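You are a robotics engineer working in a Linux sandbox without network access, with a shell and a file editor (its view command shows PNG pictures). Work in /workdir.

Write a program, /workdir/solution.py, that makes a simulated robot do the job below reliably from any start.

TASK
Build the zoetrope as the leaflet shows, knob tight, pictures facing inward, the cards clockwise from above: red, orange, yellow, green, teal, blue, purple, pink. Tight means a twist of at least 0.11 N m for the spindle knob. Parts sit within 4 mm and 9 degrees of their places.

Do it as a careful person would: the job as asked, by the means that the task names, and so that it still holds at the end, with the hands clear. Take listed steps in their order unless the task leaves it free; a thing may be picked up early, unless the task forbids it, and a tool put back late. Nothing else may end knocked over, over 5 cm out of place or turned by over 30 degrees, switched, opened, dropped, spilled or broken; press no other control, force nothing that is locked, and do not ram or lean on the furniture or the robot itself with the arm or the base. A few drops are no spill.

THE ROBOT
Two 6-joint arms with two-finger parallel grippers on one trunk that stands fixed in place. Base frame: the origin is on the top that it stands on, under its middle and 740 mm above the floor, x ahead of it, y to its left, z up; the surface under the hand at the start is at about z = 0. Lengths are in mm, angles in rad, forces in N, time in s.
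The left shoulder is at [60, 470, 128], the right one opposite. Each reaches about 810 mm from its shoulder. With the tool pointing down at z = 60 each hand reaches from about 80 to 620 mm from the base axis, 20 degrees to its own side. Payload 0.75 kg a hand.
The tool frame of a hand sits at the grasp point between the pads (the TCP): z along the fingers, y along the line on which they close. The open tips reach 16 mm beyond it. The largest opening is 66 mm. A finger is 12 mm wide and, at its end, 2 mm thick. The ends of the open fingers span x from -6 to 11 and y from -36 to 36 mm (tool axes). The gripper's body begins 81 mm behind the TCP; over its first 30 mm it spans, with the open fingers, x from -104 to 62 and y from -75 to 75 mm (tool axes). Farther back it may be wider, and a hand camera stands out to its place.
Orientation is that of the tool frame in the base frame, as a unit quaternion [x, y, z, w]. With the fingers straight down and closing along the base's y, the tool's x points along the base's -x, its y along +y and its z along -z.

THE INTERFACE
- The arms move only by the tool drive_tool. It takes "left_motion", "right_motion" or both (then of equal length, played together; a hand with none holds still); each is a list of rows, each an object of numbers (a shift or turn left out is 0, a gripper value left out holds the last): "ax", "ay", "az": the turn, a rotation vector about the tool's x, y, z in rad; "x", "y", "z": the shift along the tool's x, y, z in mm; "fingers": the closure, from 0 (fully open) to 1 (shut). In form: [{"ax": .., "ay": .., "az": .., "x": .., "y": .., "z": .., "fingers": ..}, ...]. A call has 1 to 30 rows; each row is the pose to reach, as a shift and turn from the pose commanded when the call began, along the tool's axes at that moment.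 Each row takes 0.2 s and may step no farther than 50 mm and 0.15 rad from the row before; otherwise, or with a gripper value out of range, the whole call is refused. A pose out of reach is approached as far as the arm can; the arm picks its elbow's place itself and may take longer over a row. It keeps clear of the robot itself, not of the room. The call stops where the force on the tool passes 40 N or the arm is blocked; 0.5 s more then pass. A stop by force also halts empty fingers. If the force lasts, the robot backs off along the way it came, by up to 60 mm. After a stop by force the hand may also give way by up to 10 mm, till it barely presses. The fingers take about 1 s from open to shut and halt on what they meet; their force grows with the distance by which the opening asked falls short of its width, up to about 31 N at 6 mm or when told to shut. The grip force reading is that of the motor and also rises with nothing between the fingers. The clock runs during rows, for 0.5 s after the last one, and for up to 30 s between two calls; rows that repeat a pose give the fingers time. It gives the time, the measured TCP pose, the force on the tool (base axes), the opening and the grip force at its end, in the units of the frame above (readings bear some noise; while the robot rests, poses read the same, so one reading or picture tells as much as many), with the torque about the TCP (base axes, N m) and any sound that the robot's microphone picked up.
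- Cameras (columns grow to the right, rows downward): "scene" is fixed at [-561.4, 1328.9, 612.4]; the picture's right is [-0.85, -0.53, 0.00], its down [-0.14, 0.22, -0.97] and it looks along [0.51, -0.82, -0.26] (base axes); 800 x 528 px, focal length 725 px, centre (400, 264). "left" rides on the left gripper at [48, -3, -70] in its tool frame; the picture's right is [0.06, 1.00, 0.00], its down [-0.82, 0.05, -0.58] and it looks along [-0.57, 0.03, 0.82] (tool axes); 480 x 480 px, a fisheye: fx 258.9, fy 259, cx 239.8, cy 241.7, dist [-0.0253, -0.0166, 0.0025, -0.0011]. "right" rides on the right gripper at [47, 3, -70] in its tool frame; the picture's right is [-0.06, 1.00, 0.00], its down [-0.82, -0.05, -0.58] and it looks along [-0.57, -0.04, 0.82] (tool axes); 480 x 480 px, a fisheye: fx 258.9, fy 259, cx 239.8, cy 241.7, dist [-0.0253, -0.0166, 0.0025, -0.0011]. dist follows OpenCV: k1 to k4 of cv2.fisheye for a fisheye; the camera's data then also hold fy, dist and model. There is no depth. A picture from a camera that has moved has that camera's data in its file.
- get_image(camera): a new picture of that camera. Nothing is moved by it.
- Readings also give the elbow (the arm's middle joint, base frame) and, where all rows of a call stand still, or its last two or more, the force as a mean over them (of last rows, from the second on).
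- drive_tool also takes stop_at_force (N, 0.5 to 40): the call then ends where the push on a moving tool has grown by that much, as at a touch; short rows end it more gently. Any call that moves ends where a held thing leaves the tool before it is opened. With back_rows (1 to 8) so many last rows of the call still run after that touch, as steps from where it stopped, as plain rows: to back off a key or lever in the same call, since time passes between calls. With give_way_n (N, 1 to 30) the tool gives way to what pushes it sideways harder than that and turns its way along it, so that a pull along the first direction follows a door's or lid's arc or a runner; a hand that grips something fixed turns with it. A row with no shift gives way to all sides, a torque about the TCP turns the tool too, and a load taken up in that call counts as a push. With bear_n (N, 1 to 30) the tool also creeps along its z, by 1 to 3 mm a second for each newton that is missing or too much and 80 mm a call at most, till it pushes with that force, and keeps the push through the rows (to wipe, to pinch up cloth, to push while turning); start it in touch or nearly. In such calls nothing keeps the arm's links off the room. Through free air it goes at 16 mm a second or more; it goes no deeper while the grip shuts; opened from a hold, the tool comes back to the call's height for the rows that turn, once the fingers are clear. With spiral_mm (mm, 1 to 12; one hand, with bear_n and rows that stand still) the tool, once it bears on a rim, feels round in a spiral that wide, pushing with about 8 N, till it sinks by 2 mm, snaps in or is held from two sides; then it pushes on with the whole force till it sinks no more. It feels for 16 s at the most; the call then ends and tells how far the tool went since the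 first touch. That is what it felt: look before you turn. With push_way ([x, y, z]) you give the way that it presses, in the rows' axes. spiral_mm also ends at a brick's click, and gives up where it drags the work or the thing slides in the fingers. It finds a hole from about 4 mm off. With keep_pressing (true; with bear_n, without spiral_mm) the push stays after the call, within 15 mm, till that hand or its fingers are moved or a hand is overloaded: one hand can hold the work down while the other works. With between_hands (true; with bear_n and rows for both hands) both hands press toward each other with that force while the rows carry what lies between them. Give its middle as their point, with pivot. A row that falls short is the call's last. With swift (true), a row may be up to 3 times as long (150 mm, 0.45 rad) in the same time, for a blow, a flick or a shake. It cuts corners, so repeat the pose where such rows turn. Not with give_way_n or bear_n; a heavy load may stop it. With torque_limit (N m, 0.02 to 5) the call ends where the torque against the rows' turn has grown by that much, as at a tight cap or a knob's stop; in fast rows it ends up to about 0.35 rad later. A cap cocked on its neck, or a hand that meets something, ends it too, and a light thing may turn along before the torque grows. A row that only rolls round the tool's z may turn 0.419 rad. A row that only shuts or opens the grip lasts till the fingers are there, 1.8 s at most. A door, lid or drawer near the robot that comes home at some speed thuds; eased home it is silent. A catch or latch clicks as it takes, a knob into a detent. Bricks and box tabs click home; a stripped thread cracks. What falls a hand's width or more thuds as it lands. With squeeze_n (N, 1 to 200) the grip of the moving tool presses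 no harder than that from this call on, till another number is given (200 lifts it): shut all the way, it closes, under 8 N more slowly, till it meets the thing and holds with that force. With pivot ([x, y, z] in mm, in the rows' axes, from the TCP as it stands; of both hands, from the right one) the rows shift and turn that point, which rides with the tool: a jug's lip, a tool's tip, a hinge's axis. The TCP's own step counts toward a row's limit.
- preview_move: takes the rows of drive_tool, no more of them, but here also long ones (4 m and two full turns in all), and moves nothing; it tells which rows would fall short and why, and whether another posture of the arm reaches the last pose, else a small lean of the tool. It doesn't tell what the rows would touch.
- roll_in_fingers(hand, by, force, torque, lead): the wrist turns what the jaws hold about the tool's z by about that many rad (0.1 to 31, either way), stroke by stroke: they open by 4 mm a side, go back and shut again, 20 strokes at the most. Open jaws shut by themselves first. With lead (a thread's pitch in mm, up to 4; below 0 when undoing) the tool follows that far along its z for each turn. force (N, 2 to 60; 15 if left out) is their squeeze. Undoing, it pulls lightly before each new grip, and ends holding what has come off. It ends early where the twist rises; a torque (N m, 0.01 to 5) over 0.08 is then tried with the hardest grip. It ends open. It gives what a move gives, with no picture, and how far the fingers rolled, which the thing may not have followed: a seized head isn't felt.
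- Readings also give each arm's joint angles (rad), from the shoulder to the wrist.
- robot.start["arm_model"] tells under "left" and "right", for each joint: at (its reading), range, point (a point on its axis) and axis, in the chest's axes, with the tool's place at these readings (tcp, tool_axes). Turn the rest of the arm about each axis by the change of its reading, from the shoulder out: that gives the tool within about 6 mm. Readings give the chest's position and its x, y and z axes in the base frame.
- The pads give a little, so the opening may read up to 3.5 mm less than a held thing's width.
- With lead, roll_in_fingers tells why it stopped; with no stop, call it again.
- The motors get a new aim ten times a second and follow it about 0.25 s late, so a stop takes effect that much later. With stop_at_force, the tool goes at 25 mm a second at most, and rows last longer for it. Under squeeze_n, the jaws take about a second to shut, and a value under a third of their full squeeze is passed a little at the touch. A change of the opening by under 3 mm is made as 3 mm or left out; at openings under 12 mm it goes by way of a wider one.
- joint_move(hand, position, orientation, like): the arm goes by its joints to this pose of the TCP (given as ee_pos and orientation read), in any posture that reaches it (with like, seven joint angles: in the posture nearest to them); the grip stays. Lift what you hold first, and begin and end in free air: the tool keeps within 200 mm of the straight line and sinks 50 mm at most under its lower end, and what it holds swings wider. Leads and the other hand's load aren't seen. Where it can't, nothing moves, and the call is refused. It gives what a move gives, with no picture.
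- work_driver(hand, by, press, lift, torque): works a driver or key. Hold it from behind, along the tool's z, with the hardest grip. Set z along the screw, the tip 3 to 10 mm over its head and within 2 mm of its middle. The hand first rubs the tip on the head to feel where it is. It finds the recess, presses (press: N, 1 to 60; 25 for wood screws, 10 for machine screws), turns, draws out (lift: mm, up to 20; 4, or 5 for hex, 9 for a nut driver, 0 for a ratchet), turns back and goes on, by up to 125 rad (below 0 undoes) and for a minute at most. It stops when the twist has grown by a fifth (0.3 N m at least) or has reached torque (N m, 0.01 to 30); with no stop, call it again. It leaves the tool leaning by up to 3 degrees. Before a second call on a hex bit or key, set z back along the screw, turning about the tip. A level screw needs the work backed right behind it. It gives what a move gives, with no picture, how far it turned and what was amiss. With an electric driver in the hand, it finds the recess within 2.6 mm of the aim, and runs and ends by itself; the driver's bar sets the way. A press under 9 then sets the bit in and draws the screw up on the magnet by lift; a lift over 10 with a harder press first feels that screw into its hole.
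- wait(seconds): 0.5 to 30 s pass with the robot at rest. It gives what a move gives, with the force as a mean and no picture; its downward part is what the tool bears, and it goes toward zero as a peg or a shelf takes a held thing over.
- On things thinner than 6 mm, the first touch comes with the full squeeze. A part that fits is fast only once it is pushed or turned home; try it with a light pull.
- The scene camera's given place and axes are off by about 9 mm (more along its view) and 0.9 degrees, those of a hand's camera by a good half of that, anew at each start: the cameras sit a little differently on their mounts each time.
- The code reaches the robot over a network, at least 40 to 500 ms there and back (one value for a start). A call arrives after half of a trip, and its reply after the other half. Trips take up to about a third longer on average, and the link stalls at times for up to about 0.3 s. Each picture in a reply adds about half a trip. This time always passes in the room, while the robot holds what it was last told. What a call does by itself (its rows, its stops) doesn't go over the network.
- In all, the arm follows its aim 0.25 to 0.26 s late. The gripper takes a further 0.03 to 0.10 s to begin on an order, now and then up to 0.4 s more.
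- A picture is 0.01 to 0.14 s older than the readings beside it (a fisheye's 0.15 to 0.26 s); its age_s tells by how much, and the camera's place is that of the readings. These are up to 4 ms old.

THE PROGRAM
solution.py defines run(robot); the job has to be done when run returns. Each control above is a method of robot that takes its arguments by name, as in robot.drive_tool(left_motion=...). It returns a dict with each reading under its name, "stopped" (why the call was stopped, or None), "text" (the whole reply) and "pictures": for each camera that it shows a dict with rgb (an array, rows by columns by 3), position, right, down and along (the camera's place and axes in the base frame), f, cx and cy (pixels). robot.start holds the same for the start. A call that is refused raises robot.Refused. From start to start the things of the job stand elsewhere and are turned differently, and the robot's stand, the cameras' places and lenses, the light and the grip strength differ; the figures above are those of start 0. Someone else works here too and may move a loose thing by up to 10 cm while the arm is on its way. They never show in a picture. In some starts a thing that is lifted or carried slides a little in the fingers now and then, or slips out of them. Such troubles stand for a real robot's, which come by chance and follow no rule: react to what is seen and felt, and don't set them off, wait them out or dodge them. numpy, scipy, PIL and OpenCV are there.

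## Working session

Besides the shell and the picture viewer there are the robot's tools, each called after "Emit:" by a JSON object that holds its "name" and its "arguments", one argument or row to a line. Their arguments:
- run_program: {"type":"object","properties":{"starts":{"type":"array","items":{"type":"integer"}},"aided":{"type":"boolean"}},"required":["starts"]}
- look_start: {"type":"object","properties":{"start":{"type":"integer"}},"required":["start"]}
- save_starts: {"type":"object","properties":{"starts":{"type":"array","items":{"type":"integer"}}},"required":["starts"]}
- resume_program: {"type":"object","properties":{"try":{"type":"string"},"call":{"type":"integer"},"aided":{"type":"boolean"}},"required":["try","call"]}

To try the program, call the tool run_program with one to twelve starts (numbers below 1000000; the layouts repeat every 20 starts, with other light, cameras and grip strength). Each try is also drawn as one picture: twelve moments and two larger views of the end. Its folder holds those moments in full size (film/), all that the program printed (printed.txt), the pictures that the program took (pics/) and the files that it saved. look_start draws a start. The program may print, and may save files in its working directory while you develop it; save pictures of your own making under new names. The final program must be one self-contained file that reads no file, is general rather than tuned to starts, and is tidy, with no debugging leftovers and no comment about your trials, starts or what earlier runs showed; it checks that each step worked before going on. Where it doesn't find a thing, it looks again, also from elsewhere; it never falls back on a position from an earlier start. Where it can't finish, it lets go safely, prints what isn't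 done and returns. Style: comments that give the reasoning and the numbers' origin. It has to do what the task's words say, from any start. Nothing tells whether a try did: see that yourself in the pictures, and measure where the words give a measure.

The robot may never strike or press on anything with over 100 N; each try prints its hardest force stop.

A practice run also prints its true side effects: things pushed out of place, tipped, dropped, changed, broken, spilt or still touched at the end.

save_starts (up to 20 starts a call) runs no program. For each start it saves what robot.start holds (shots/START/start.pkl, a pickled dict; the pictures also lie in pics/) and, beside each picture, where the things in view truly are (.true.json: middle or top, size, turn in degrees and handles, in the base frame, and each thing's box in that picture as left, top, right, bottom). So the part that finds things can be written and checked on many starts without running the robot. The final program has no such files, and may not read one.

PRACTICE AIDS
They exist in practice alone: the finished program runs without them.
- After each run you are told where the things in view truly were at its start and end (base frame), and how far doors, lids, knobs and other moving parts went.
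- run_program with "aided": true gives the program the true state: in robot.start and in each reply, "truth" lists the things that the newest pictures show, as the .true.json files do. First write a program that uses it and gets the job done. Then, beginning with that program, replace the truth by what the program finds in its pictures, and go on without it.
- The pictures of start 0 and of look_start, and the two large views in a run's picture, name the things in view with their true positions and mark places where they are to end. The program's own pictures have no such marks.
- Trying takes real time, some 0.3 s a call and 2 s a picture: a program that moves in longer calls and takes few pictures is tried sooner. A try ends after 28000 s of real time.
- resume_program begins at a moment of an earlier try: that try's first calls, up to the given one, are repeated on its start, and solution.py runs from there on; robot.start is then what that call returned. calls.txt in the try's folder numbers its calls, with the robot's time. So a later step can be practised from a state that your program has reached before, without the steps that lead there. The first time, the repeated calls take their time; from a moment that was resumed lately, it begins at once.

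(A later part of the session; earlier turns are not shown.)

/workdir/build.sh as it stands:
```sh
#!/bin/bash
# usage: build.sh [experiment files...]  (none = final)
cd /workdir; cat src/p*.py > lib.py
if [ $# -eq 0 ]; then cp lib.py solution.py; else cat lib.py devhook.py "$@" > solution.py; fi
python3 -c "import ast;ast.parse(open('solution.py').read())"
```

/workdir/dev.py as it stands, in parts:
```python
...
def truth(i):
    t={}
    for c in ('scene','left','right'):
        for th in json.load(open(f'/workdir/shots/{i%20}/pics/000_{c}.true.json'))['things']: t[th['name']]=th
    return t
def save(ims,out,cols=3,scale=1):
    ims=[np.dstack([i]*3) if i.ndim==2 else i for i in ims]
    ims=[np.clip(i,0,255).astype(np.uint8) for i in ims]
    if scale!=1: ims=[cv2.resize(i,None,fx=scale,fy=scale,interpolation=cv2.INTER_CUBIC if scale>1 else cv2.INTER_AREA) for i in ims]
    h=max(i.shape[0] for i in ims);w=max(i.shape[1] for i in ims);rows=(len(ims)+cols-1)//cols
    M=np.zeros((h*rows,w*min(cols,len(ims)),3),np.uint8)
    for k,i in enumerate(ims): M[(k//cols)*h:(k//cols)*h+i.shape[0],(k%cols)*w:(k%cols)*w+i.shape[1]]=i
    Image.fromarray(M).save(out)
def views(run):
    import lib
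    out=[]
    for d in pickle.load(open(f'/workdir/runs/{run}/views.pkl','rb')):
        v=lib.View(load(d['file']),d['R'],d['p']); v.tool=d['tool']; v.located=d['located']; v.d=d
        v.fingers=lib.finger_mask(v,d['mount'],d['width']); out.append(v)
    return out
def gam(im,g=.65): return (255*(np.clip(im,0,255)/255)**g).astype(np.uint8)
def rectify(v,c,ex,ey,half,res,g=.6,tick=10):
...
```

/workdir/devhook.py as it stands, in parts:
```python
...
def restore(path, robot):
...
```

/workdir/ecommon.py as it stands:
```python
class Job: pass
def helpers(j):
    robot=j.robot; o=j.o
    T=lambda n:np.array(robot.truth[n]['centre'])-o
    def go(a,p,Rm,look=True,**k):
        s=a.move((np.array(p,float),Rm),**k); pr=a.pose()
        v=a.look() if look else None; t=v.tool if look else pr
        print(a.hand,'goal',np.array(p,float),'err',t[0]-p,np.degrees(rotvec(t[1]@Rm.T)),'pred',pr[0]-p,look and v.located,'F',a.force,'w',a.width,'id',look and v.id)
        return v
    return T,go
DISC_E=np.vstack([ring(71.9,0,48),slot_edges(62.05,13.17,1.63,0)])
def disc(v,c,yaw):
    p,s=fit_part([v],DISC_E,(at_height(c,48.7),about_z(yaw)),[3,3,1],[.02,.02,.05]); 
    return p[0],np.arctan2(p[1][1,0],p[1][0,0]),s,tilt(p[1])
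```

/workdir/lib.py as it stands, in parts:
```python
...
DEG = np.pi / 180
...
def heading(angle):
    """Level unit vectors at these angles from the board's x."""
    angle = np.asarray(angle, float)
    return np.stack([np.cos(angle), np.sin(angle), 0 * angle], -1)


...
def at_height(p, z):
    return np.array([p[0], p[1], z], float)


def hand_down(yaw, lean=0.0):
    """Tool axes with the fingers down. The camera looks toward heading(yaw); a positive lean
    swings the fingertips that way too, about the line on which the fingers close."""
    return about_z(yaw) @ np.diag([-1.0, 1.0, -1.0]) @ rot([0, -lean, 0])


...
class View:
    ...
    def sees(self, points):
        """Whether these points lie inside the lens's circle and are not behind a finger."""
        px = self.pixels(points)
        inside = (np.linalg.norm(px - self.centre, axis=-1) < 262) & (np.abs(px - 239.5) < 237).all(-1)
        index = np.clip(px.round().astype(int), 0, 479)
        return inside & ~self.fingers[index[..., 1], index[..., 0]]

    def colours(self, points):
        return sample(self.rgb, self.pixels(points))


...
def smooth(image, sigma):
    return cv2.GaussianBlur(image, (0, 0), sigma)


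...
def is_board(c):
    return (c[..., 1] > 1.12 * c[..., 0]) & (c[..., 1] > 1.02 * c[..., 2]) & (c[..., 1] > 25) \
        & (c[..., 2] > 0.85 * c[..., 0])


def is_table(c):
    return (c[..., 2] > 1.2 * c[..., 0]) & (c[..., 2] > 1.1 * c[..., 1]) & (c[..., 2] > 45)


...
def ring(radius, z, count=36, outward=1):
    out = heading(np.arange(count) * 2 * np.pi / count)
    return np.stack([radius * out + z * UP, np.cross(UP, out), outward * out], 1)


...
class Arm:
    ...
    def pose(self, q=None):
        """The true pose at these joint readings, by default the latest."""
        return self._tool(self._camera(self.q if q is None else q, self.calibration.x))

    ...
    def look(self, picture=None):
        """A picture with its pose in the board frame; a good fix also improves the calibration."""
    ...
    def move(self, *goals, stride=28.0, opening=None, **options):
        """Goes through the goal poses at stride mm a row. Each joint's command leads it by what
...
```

View /workdir/start0/pics/000_scene.png

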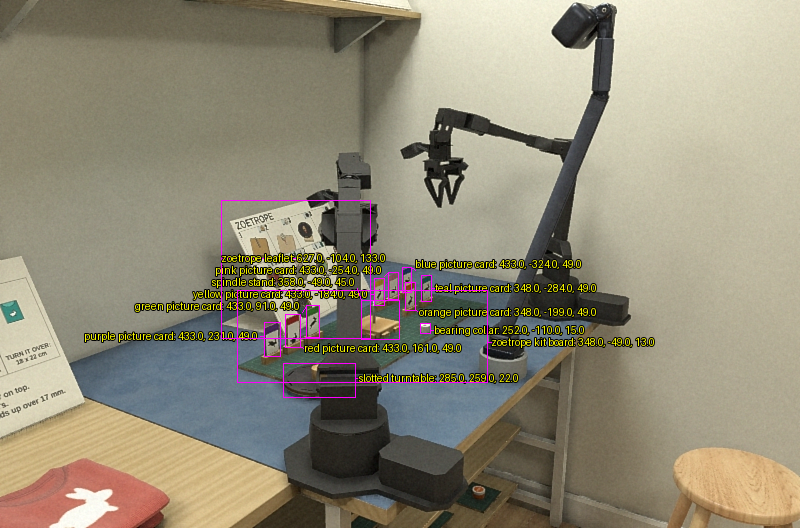

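```bash
cd /workdir; cat > t13.py <<'E'
import dev,numpy as np,cv2
np.set_printoptions(precision=1,suppress=True,linewidth=200)
for s in (20,24):
    vs=dev.views(f'013_start{s}')
    ims=[]
    for v in vs:
        im=dev.gam(v.rgb,.8).copy(); cv2.putText(im,f"{v.d['id']} {v.d['hand']} {v.d['tag']}",(3,14),0,.5,(255,255,0)); ims.append(im)
    dev.save(ims[:12],f'v/d{s}.png',4,0.9)
    print(len(vs))
T=vs[-1].d['truth']
for k,t in T.items(): print(k,{a:b for a,b in t.items() if a not in('name','box')})
E
python3 t13.py
```

```text
13
13
bearing collar {'centre': [211.0, -168.0, 13.0], 'size': [24.0, 23.0, 16.0], 'yaw': -104.0, 'tilt': 26, 'foot_top_z': [-1.0, 26.0]}
slotted turntable {'centre': [306.0, 122.0, 22.0], 'size': [144.0, 144.0, 30.0], 'yaw': 34.0, 'tilt': 0, 'foot_top_z': [7.0, 37.0]}
red picture card {'centre': [433.0, 161.0, 49.0], 'size': [44.0, 3.0, 80.0], 'yaw': -90.0, 'tilt': 1, 'foot_top_z': [9.0, 89.0]}
orange picture card {'centre': [348.0, -199.0, 49.0], 'size': [44.0, 3.0, 80.0], 'yaw': -90.0, 'tilt': 1, 'foot_top_z': [9.0, 89.0]}
yellow picture card {'centre': [433.0, -184.0, 49.0], 'size': [44.0, 3.0, 80.0], 'yaw': -90.0, 'tilt': 1, 'foot_top_z': [9.0, 89.0]}
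green picture card {'centre': [433.0, 91.0, 49.0], 'size': [44.0, 3.0, 80.0], 'yaw': -90.0, 'tilt': 1, 'foot_top_z': [9.0, 89.0]}
teal picture card {'centre': [348.0, -284.0, 49.0], 'size': [44.0, 3.0, 80.0], 'yaw': -90.0, 'tilt': 1, 'foot_top_z': [9.0, 89.0]}
blue picture card {'centre': [433.0, -324.0, 49.0], 'size': [44.0, 3.0, 80.0], 'yaw': -90.0, 'tilt': 1, 'foot_top_z': [9.0, 89.0]}
purple picture card {'centre': [433.0, 231.0, 49.0], 'size': [44.0, 3.0, 80.0], 'yaw': -90.0, 'tilt': 1, 'foot_top_z': [9.0, 89.0]}
pink picture card {'centre': [433.0, -254.0, 49.0], 'size': [44.0, 3.0, 80.0], 'yaw': -90.0, 'tilt': 1, 'foot_top_z': [9.0, 89.0]}
spindle knob {'centre': [475.0, -325.0, 14.0], 'size': [27.0, 27.0, 14.0], 'yaw': -132.0, 'tilt': 0, 'foot_top_z': [7.0, 21.0]}
spindle stand {'centre': [358.0, -49.0, 45.0], 'size': [90.0, 90.0, 76.0], 'yaw': -90.0, 'tilt': 0, 'foot_top_z': [7.0, 83.0]}
zoetrope kit board {'centre': [348.0, -49.0, 13.0], 'size': [680.0, 260.0, 25.0], 'yaw': -90.0, 'tilt': 0, 'foot_top_z': [0.0, 25.0]}
zoetrope leaflet {'centre': [648.0, -51.0, 133.0], 'size': [420.0, 193.0, 265.0], 'yaw': -81.0, 'tilt': 0, 'foot_top_z': [0.0, 265.0]}
```

View /workdir/v/d20.png

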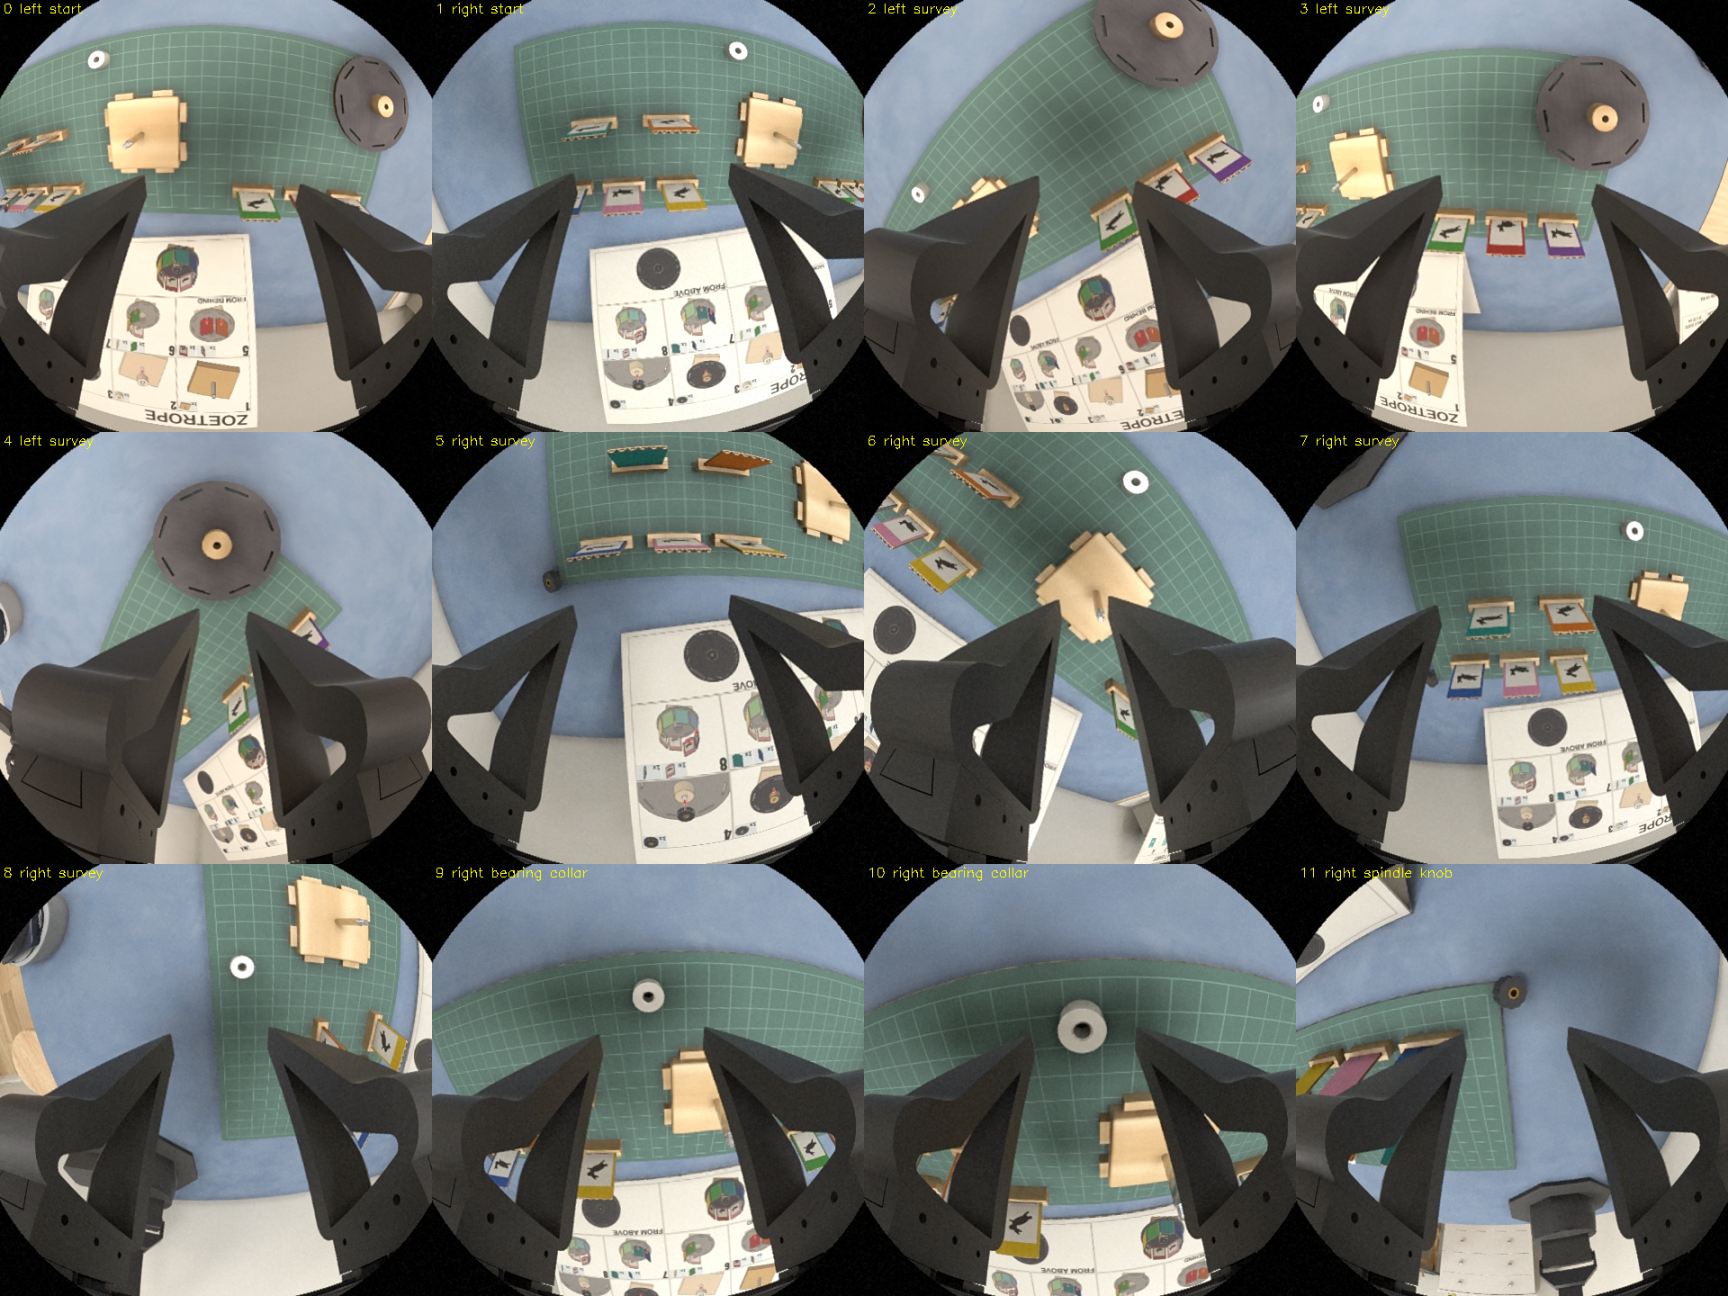

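View /workdir/v/d24.png

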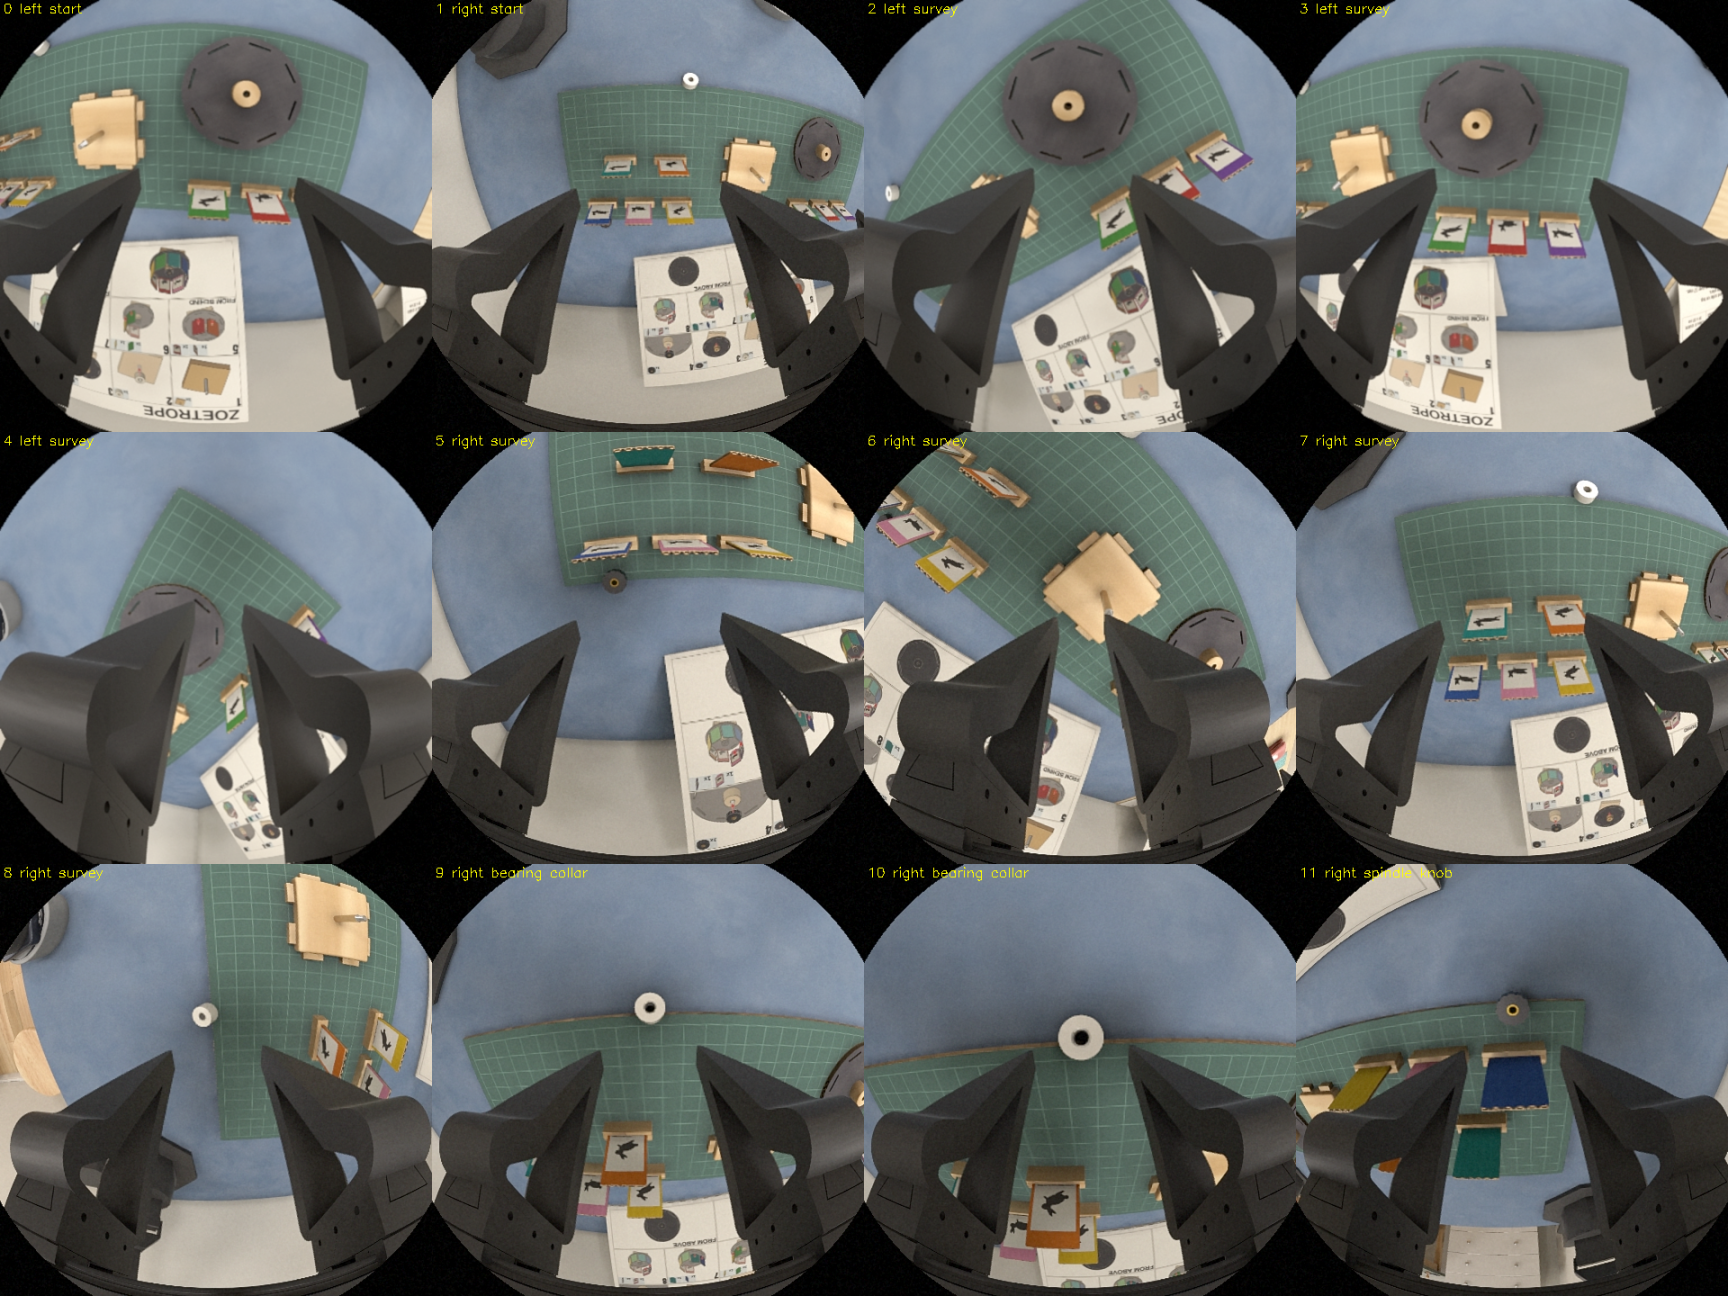

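```bash
cd /workdir; cat > t14.py <<'E'
import dev,numpy as np
np.set_printoptions(precision=0,suppress=True,linewidth=200)
for s in range(20):
    T=dev.truth(s); o=np.r_[T['zoetrope kit board']['centre'][:2],0]
    print(s,o[:2],end=' ')
    for n in('bearing collar','spindle knob','slotted turntable'):
        t=T.get(n)
        print(n.split()[1][:4], (np.array(t['centre'])-o, t['tilt']) if t else None,end=' | ')
    t=T['zoetrope leaflet']; print(np.array(t['centre'])-o,t['yaw'])
E
python3 t14.py | sed 's/array//g'
```

```text
0 [348. -49.] coll (([-96., -61.,  15.]), 0) | knob None | turn (([-63., 308.,  22.]), 0) | [279. -55. 133.] -84.0
1 [348. -49.] coll (([-213.,  -64.,    8.]), 0) | knob (([-73., -54.,  14.]), 0) | turn (([-84., 199.,  22.]), 0) | [305. -87. 133.] -94.0
2 [298. -49.] coll (([-89., -18.,  15.]), 0) | knob (([-125., -170.,   14.]), 0) | turn (([-48., 321.,  22.]), 0) | [305.  66. 133.] -85.0
3 [348. -49.] coll (([-199., -103.,    8.]), 0) | knob (([  33., -335.,   14.]), 0) | turn (([-52., 282.,  22.]), 0) | [271. 124. 133.] -96.0
4 [348. -49.] coll (([-137., -119.,   13.]), 26) | knob (([ 127., -276.,   14.]), 0) | turn (([-42., 171.,  22.]), 0) | [300.  -2. 133.] -81.0
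5 [348. -49.] coll (([-186., -134.,    8.]), 0) | knob (([-75., -69.,  14.]), 0) | turn (([-87., 228.,  22.]), 0) | [260.  57. 133.] -88.0
6 [348. -49.] coll (([-126.,  -82.,   15.]), 0) | knob (([-136.,   56.,   11.]), 40) | turn (([-96., 237.,  22.]), 0) | [285. 107. 133.] -89.0
7 [348. -49.] coll (([-204.,   -3.,    8.]), 0) | knob (([ -77., -144.,   14.]), 0) | turn (([-103.,  181.,   22.]), 0) | [288.  16. 133.] -93.0
8 [348. -49.] coll (([-191., -114.,    8.]), 0) | knob (([ 128., -154.,   14.]), 0) | turn (([-79., 219.,  22.]), 0) | [291. 118. 133.] -92.0
9 [348. -49.] coll (([-81., -76.,  15.]), 0) | knob (([  21., -287.,   14.]), 0) | turn (([-32., 169.,  22.]), 0) | [294. -22. 133.] -101.0
10 [348. -49.] coll (([-101.,  -34.,   15.]), 0) | knob (([  88., -346.,   11.]), 44) | turn (([-37., 312.,  22.]), 0) | [284.  52. 133.] -85.0
11 [348. -49.] coll (([-123., -125.,   15.]), 0) | knob (([ -37., -127.,   14.]), 0) | turn (([-39., 247.,  22.]), 0) | [286.  28. 133.] -92.0
12 [348. -49.] coll (([-211.,  -21.,    8.]), 0) | knob (([-68.,  -4.,  14.]), 0) | turn (([-28., 320.,  22.]), 0) | [291.  28. 133.] -98.0
13 [348. -49.] coll (([-219.,  -90.,    8.]), 0) | knob (([-66.,  23.,  14.]), 0) | turn (([-62., 222.,  22.]), 0) | [290. 103. 133.] -94.0
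14 [348. -49.] coll (([-139., -118.,   12.]), 23) | knob (([ -51., -192.,   14.]), 0) | turn (([-73., 200.,  22.]), 0) | [263. -91. 133.] -86.0
15 [348. -49.] coll (([-182.,  -35.,    8.]), 0) | knob (([ -57., -296.,   14.]), 0) | turn (([-92., 214.,  22.]), 0) | [254.  82. 133.] -88.0
16 [298. -49.] coll (([-116.,  -84.,   15.]), 0) | knob (([116., -84.,  14.]), 0) | turn (([-42., 315.,  22.]), 0) | [274.  48. 133.] -97.0
17 [348. -49.] coll (([-195.,  -45.,    8.]), 0) | knob (([-112.,   74.,   14.]), 0) | turn (([-104.,  212.,   22.]), 0) | [ 288. -119.  133.] -85.0
18 [298. -49.] coll (([-188.,  -33.,    8.]), 0) | knob (([-80., 103.,  14.]), 0) | turn (([-68., 289.,  22.]), 0) | [267. 110. 133.] -88.0
19 [348. -49.] coll (([-180.,  -57.,    8.]), 0) | knob (([129., -91.,  14.]), 0) | turn (([-21., 185.,  22.]), 0) | [296. -86. 133.] -100.0
```

```bash
cd /workdir; cat > t13.py <<'E'
import dev,numpy as np,cv2
np.set_printoptions(precision=1,suppress=True,linewidth=200)
vs=dev.views('011_start11')
ims=[]
for v in vs:
    print(v.d['id'],v.d['hand'],v.tool[0],v.located,v.d['width'])
    im=dev.gam(v.rgb,.7).copy(); cv2.putText(im,f"{v.d['id']} {v.d['hand']} {v.d['tag']}",(3,14),0,.5,(255,255,0)); ims.append(im)
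dev.save(ims[2:14],f'v/a.png',4,0.9)
E
python3 t13.py
```

```text
0 right [-11.  -30.5 173.9] True 40.3
1 right [  -2.7 -151.   173.4] True 24.1
2 right [   0.  -146.4  125.9] True 24.1
3 right [  -0.4 -146.8  110.3] True 24.1
4 right [  -0.  -146.    87.2] True 24.1
5 right [   0.2 -146.3   86.8] True 2.0
6 right [  -1.5 -147.7  120.9] True 2.0
7 right [   0.2 -148.4  157.6] True 2.0
8 right [ 64.4 -30.7 153.9] True 2.0
9 left [-90.7 111.8 118.3] True 65.8
10 right [ 65.7 -29.5 145. ] True 2.0
11 right [ 64.4 -30.9 130.8] True 2.0
12 left [-91.3 112.3 116.7] True 65.8
13 right [ 64.2 -29.7 118.2] True 2.0
14 left [-91.6 112.5 116. ] True 65.8
```

View /workdir/v/a.png

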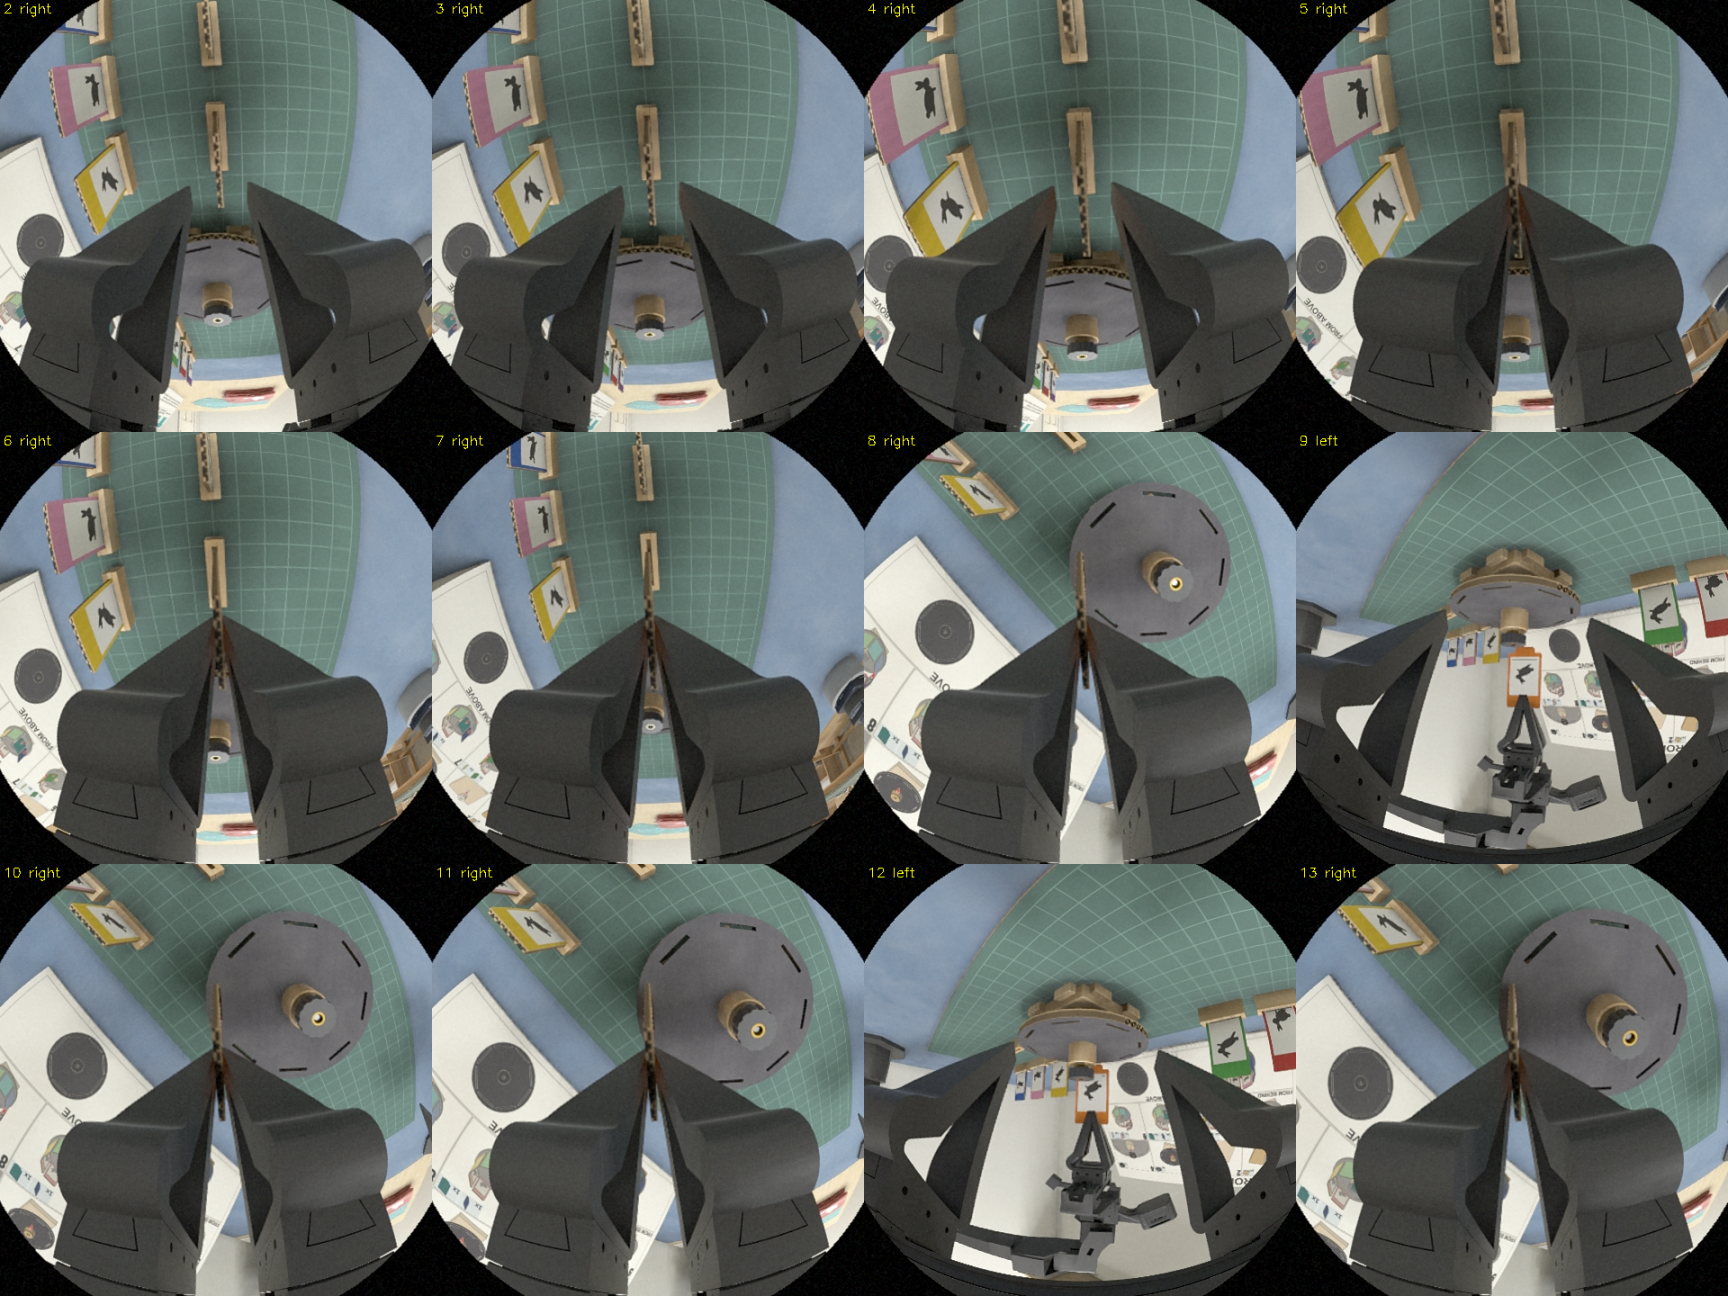

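```bash
cd /workdir; cat > e8.py <<'E'
def run(robot):
    j=restore('/workdir/runs/011_start11/ck_l.pkl',robot); robot=j.robot; L,R=j.left,j.right
    T,go=helpers(j)
    p0,H0=R.pose()
    R.move((at_height(p0,190),H0),(np.array([-50,-20,190.]),hand_down(30*DEG)))
    HL=hand_down(-60*DEG,55*DEG); pl=np.array([-50,-20,190.])-heading(-60*DEG)*110+[0,0,0]
    L.move((pl+[0,30,0],HL),(pl,HL)); L.tag='face'; R.look(); L.look()
    R.move((np.array([-50,-20,190.]),hand_down(120*DEG))); R.look(); L.tag='edge'; L.look()
    R.move((np.array([-50,-20,190.]),hand_down(-60*DEG))); R.look(); L.tag='back'; L.look()
    L.move((pl+[0,100,0],HL))
    # left hand seen by right, empty
    L.move((np.array([-70,90,170.]),hand_down(-30*DEG)),opening=40)
    HR=hand_down(60*DEG,50*DEG); pr=np.array([-70,90,190.])-heading(60*DEG)*130
    R.move((pr,HR)); L.look(); R.tag='a'; R.look()
    L.move((np.array([-70,90,170.]),hand_down(-120*DEG))); L.look(); R.tag='b'; R.look()
E
./build.sh ecommon.py e8.py
```

```text
(no output)
```

Emit:
{"name": "resume_program", "arguments": {
  "try": "011_start11",
  "call": 366,
  "aided": true
}}

```text
start 11: the program ran to its end; ended at 469 s after 29 calls; force stops 0; side effects: zoe orange is still touched; picture: runs/014_start11/film.png
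truly, at the start (base frame, mm): bearing collar middle [225.0, -174.0, 15.0], turned 48.0 degrees; slotted turntable middle [309.0, 198.0, 22.0], turned -5.0 degrees; red picture card middle [433.0, 161.0, 49.0], turned -90.0 degrees; orange picture card middle [348.0, -199.0, 49.0], turned -90.0 degrees; yellow picture card middle [433.0, -184.0, 49.0], turned -90.0 degrees; green picture card middle [433.0, 91.0, 49.0], turned -90.0 degrees; teal picture card middle [348.0, -284.0, 49.0], turned -90.0 degrees; blue picture card middle [433.0, -324.0, 49.0], turned -90.0 degrees; purple picture card middle [433.0, 231.0, 49.0], turned -90.0 degrees; pink picture card middle [433.0, -254.0, 49.0], turned -90.0 degrees; spindle knob middle [311.0, -176.0, 14.0], turned -86.0 degrees; spindle stand middle [358.0, -49.0, 45.0], turned -90.0 degrees; zoetrope kit board middle [348.0, -49.0, 13.0], turned -90.0 degrees; zoetrope leaflet middle [634.0, -21.0, 133.0], turned -92.0 degrees
truly, at the end (base frame, mm): slotted turntable middle [358.0, -49.0, 56.0], turned -32.0 degrees; red picture card middle [433.0, 161.0, 49.0], turned -90.0 degrees; orange picture card middle [259.0, -64.0, 159.0], turned -167.0 degrees; yellow picture card middle [433.0, -184.0, 49.0], turned -90.0 degrees; green picture card middle [433.0, 91.0, 49.0], turned -90.0 degrees; teal picture card middle [348.0, -284.0, 49.0], turned -90.0 degrees; blue picture card middle [433.0, -324.0, 49.0], turned -90.0 degrees; purple picture card middle [433.0, 231.0, 49.0], turned -90.0 degrees; pink picture card middle [433.0, -254.0, 49.0], turned -90.0 degrees; spindle knob middle [358.0, -49.0, 79.0], turned -31.0 degrees; spindle stand middle [358.0, -49.0, 45.0], turned -91.0 degrees; zoetrope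 kit board middle [348.0, -49.0, 13.0], turned -90.0 degrees; zoetrope leaflet middle [634.0, -21.0, 133.0], turned -92.0 degrees
    [386 drive_tool 460s]  right hand out of reach, approached as far as the arm can: row 19 (row 19: the arm would meet the robot's body; short by 4.0 mm and 0.122 rad)
```

```bash
cd /workdir; cat > t13.py <<'E'
import dev,numpy as np,cv2,lib
np.set_printoptions(precision=1,suppress=True,linewidth=200)
vs=dev.views('014_start11')
ims=[]
for i in range(0,10,2):
    a,b=vs[i],vs[i+1]
    p,R=a.tool
    d=(p-b.p)@R
    print(a.d['hand'],a.located,b.located,p,d,a.d['width'])
    ex=R[:,0] if abs(d[1])>abs(d[0]) else R[:,1]
    im=dev.rectify(b,p,ex,R[:,2],(110,110),.4,.6,10)
    for k in range(-100,101,20):
        x=int((k+110)/.4)
        im[x,::4]=(255,255,0); im[::4,x]=(255,255,0)
    ims.append(im)
dev.save(ims,f'v/a.png',3,1)
E
python3 t13.py
```

```text
right True True [-48.7 -20.3 189.4] [  -5.9 -205.1   -0.1] 2.0
right True True [-50.5 -20.5 189.3] [203.7  -5.    0.9] 2.0
right True True [-50.4 -21.  189.5] [-203.7    4.7    1.6] 2.0
left True True [-66.6  91.5 163.5] [-38.  174.5  65.5] 39.7
left True True [-69.2  88.9 165.9] [173.6  34.8  61.6] 39.7
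```

View /workdir/v/a.png

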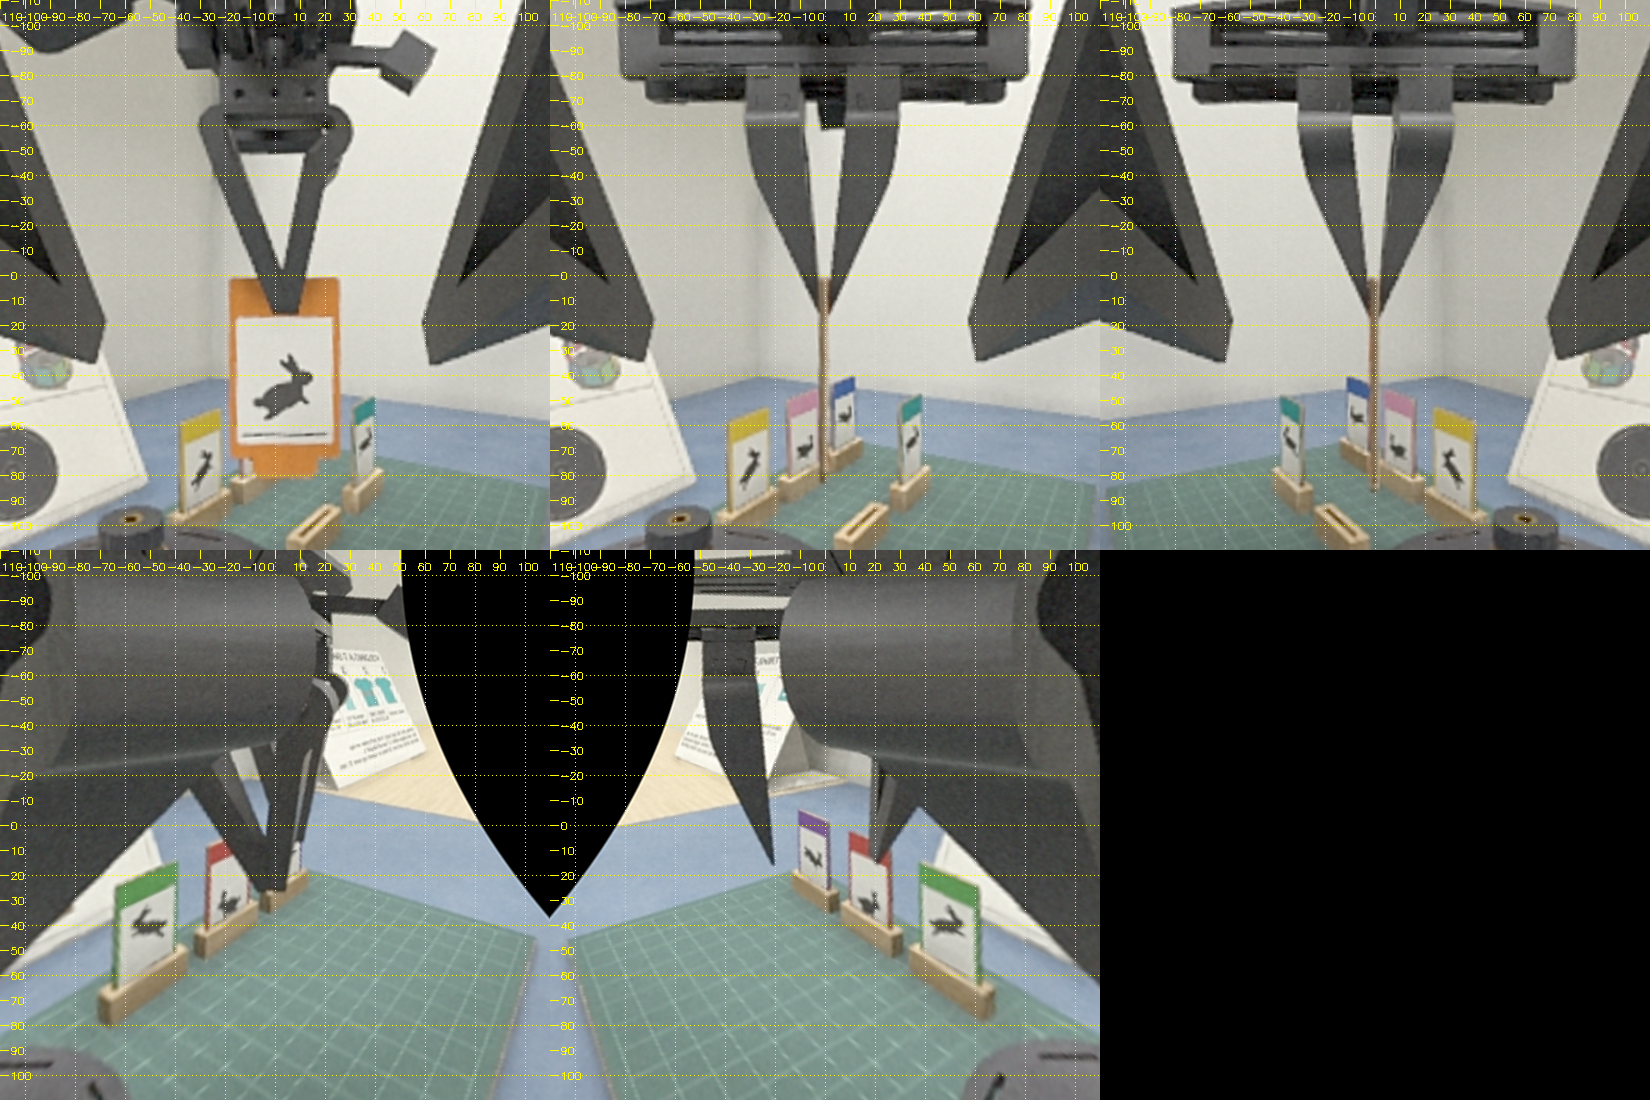

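```bash
cd /workdir
cat > t15.py <<'E'
import dev,numpy as np,cv2,lib
from lib import *
np.set_printoptions(precision=2,suppress=True,linewidth=200)
from collections import defaultdict
S=defaultdict(list)
for s in range(20,30):
  for v in dev.views(f'013_start{s}'):
    if not v.located: print('unloc',s,v.d['id']); continue
    T=v.d['truth']; o=np.r_[T['zoetrope kit board']['centre'][:2],0]
    c=smooth(v.rgb,1.5); b=np.median(c[is_board(c)&~v.fingers],0); S['board'].append(b); S['table'].append(np.median(c[is_table(c)],0)/b)
    def add(n,X):
        if v.sees(X).all() and np.linalg.norm(X[0]-v.p)<420: S[n].append(np.median(v.colours(X),0)/b)
    for n,t in T.items():
        p=np.array(t['centre'])-o
        if n=='bearing collar' and t['tilt']<3: add(n,p+ring(8,8,12)[:,0]); add('hole',p+ring(1,8,12)[:,0])
        if n=='spindle knob' and t['tilt']<3 and v.d['tag']==n: add(n,p+ring(9,7,12)[:,0]); add('brass',p+ring(3.8,7,12)[:,0])
        if n=='slotted turntable': add(n,p+ring(45,-7,12)[:,0]); add('hub',p+ring(10,15,12)[:,0])
        if n=='spindle stand': add(n,p+ring(35,-20,12)[:,0])
        if 'card' in n and v.p[0]<p[0]-70 and abs(v.p[1]-p[1])<150:
            add(n,p+np.array([[-1.5,y,32] for y in range(-15,16,5)])); add('panel',p+np.array([[-1.5,y,20] for y in range(-15,16,5)]))
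print(np.median(S['board'],0))
B=np.median(S['board'],0)
for n,a in S.items():
    a=np.array(a)*(1 if n=='board' else B); l=np.log(a+1); u=np.c_[l[:,0]-l[:,1],l[:,2]-l[:,1],a.mean(1)]
    print('%-20s'%n,len(a),np.median(a,0).round(),'r/g',np.percentile(u[:,0],[2,50,98]),'b/g',np.percentile(u[:,1],[2,50,98]),'lev',np.percentile(u[:,2],[2,50,98]).round())
E
python3 t15.py
```

```text
[73.24 95.62 83.84]
board                122 [73. 96. 84.] r/g [-0.3  -0.26 -0.22] b/g [-0.19 -0.13 -0.08] lev [ 68.  84. 109.]
table                122 [104. 122. 140.] r/g [-0.18 -0.15 -0.14] b/g [0.12 0.14 0.16] lev [ 96. 122. 145.]
bearing collar       61 [237. 240. 227.] r/g [-0.05  0.01  0.05] b/g [-0.15 -0.04  0.01] lev [138. 238. 286.]
hole                 64 [63. 61. 52.] r/g [-0.07  0.04  0.08] b/g [-0.28 -0.15 -0.05] lev [ 18.  58. 155.]
slotted turntable    30 [65. 62. 61.] r/g [0.03 0.05 0.06] b/g [-0.03 -0.02  0.01] lev [51. 63. 71.]
hub                  39 [204. 171. 123.] r/g [0.1  0.19 0.2 ] b/g [-0.4  -0.34 -0.32] lev [115. 167. 206.]
green picture card   25 [44. 86. 34.] r/g [-0.71 -0.67 -0.65] b/g [-1.03 -0.93 -0.89] lev [41. 54. 63.]
panel                208 [152. 146. 129.] r/g [-0.04  0.04  0.13] b/g [-0.22 -0.12 -0.07] lev [100. 143. 173.]
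spindle stand        33 [223. 186. 132.] r/g [0.06 0.19 0.21] b/g [-0.39 -0.35 -0.3 ] lev [166. 179. 199.]
yellow picture card  56 [136. 107.  17.] r/g [0.21 0.23 0.26] b/g [-2.   -1.75 -1.43] lev [ 74.  87. 103.]
pink picture card    32 [130.  79.  92.] r/g [0.49 0.51 0.53] b/g [0.13 0.15 0.18] lev [ 83. 100. 121.]
purple picture card  20 [71. 41. 91.] r/g [0.49 0.52 0.55] b/g [0.74 0.77 0.81] lev [57. 68. 79.]
red picture card     17 [110.  30.  24.] r/g [1.21 1.24 1.31] b/g [-0.29 -0.24 -0.19] lev [45. 54. 68.]
orange picture card  22 [119.  58.  14.] r/g [0.66 0.71 0.74] b/g [-1.51 -1.34 -1.13] lev [53. 64. 76.]
teal picture card    14 [19. 76. 68.] r/g [-1.46 -1.32 -0.86] b/g [-0.17 -0.1  -0.07] lev [41. 54. 66.]
blue picture card    15 [26. 46. 88.] r/g [-0.6  -0.54 -0.46] b/g [0.59 0.61 0.65] lev [44. 54. 60.]
spindle knob         12 [57. 55. 54.] r/g [0.   0.02 0.05] b/g [-0.1  -0.04 -0.02] lev [42. 55. 73.]
brass                12 [126. 101.  53.] r/g [0.07 0.22 0.25] b/g [-0.77 -0.67 -0.59] lev [ 78.  93. 167.]
```

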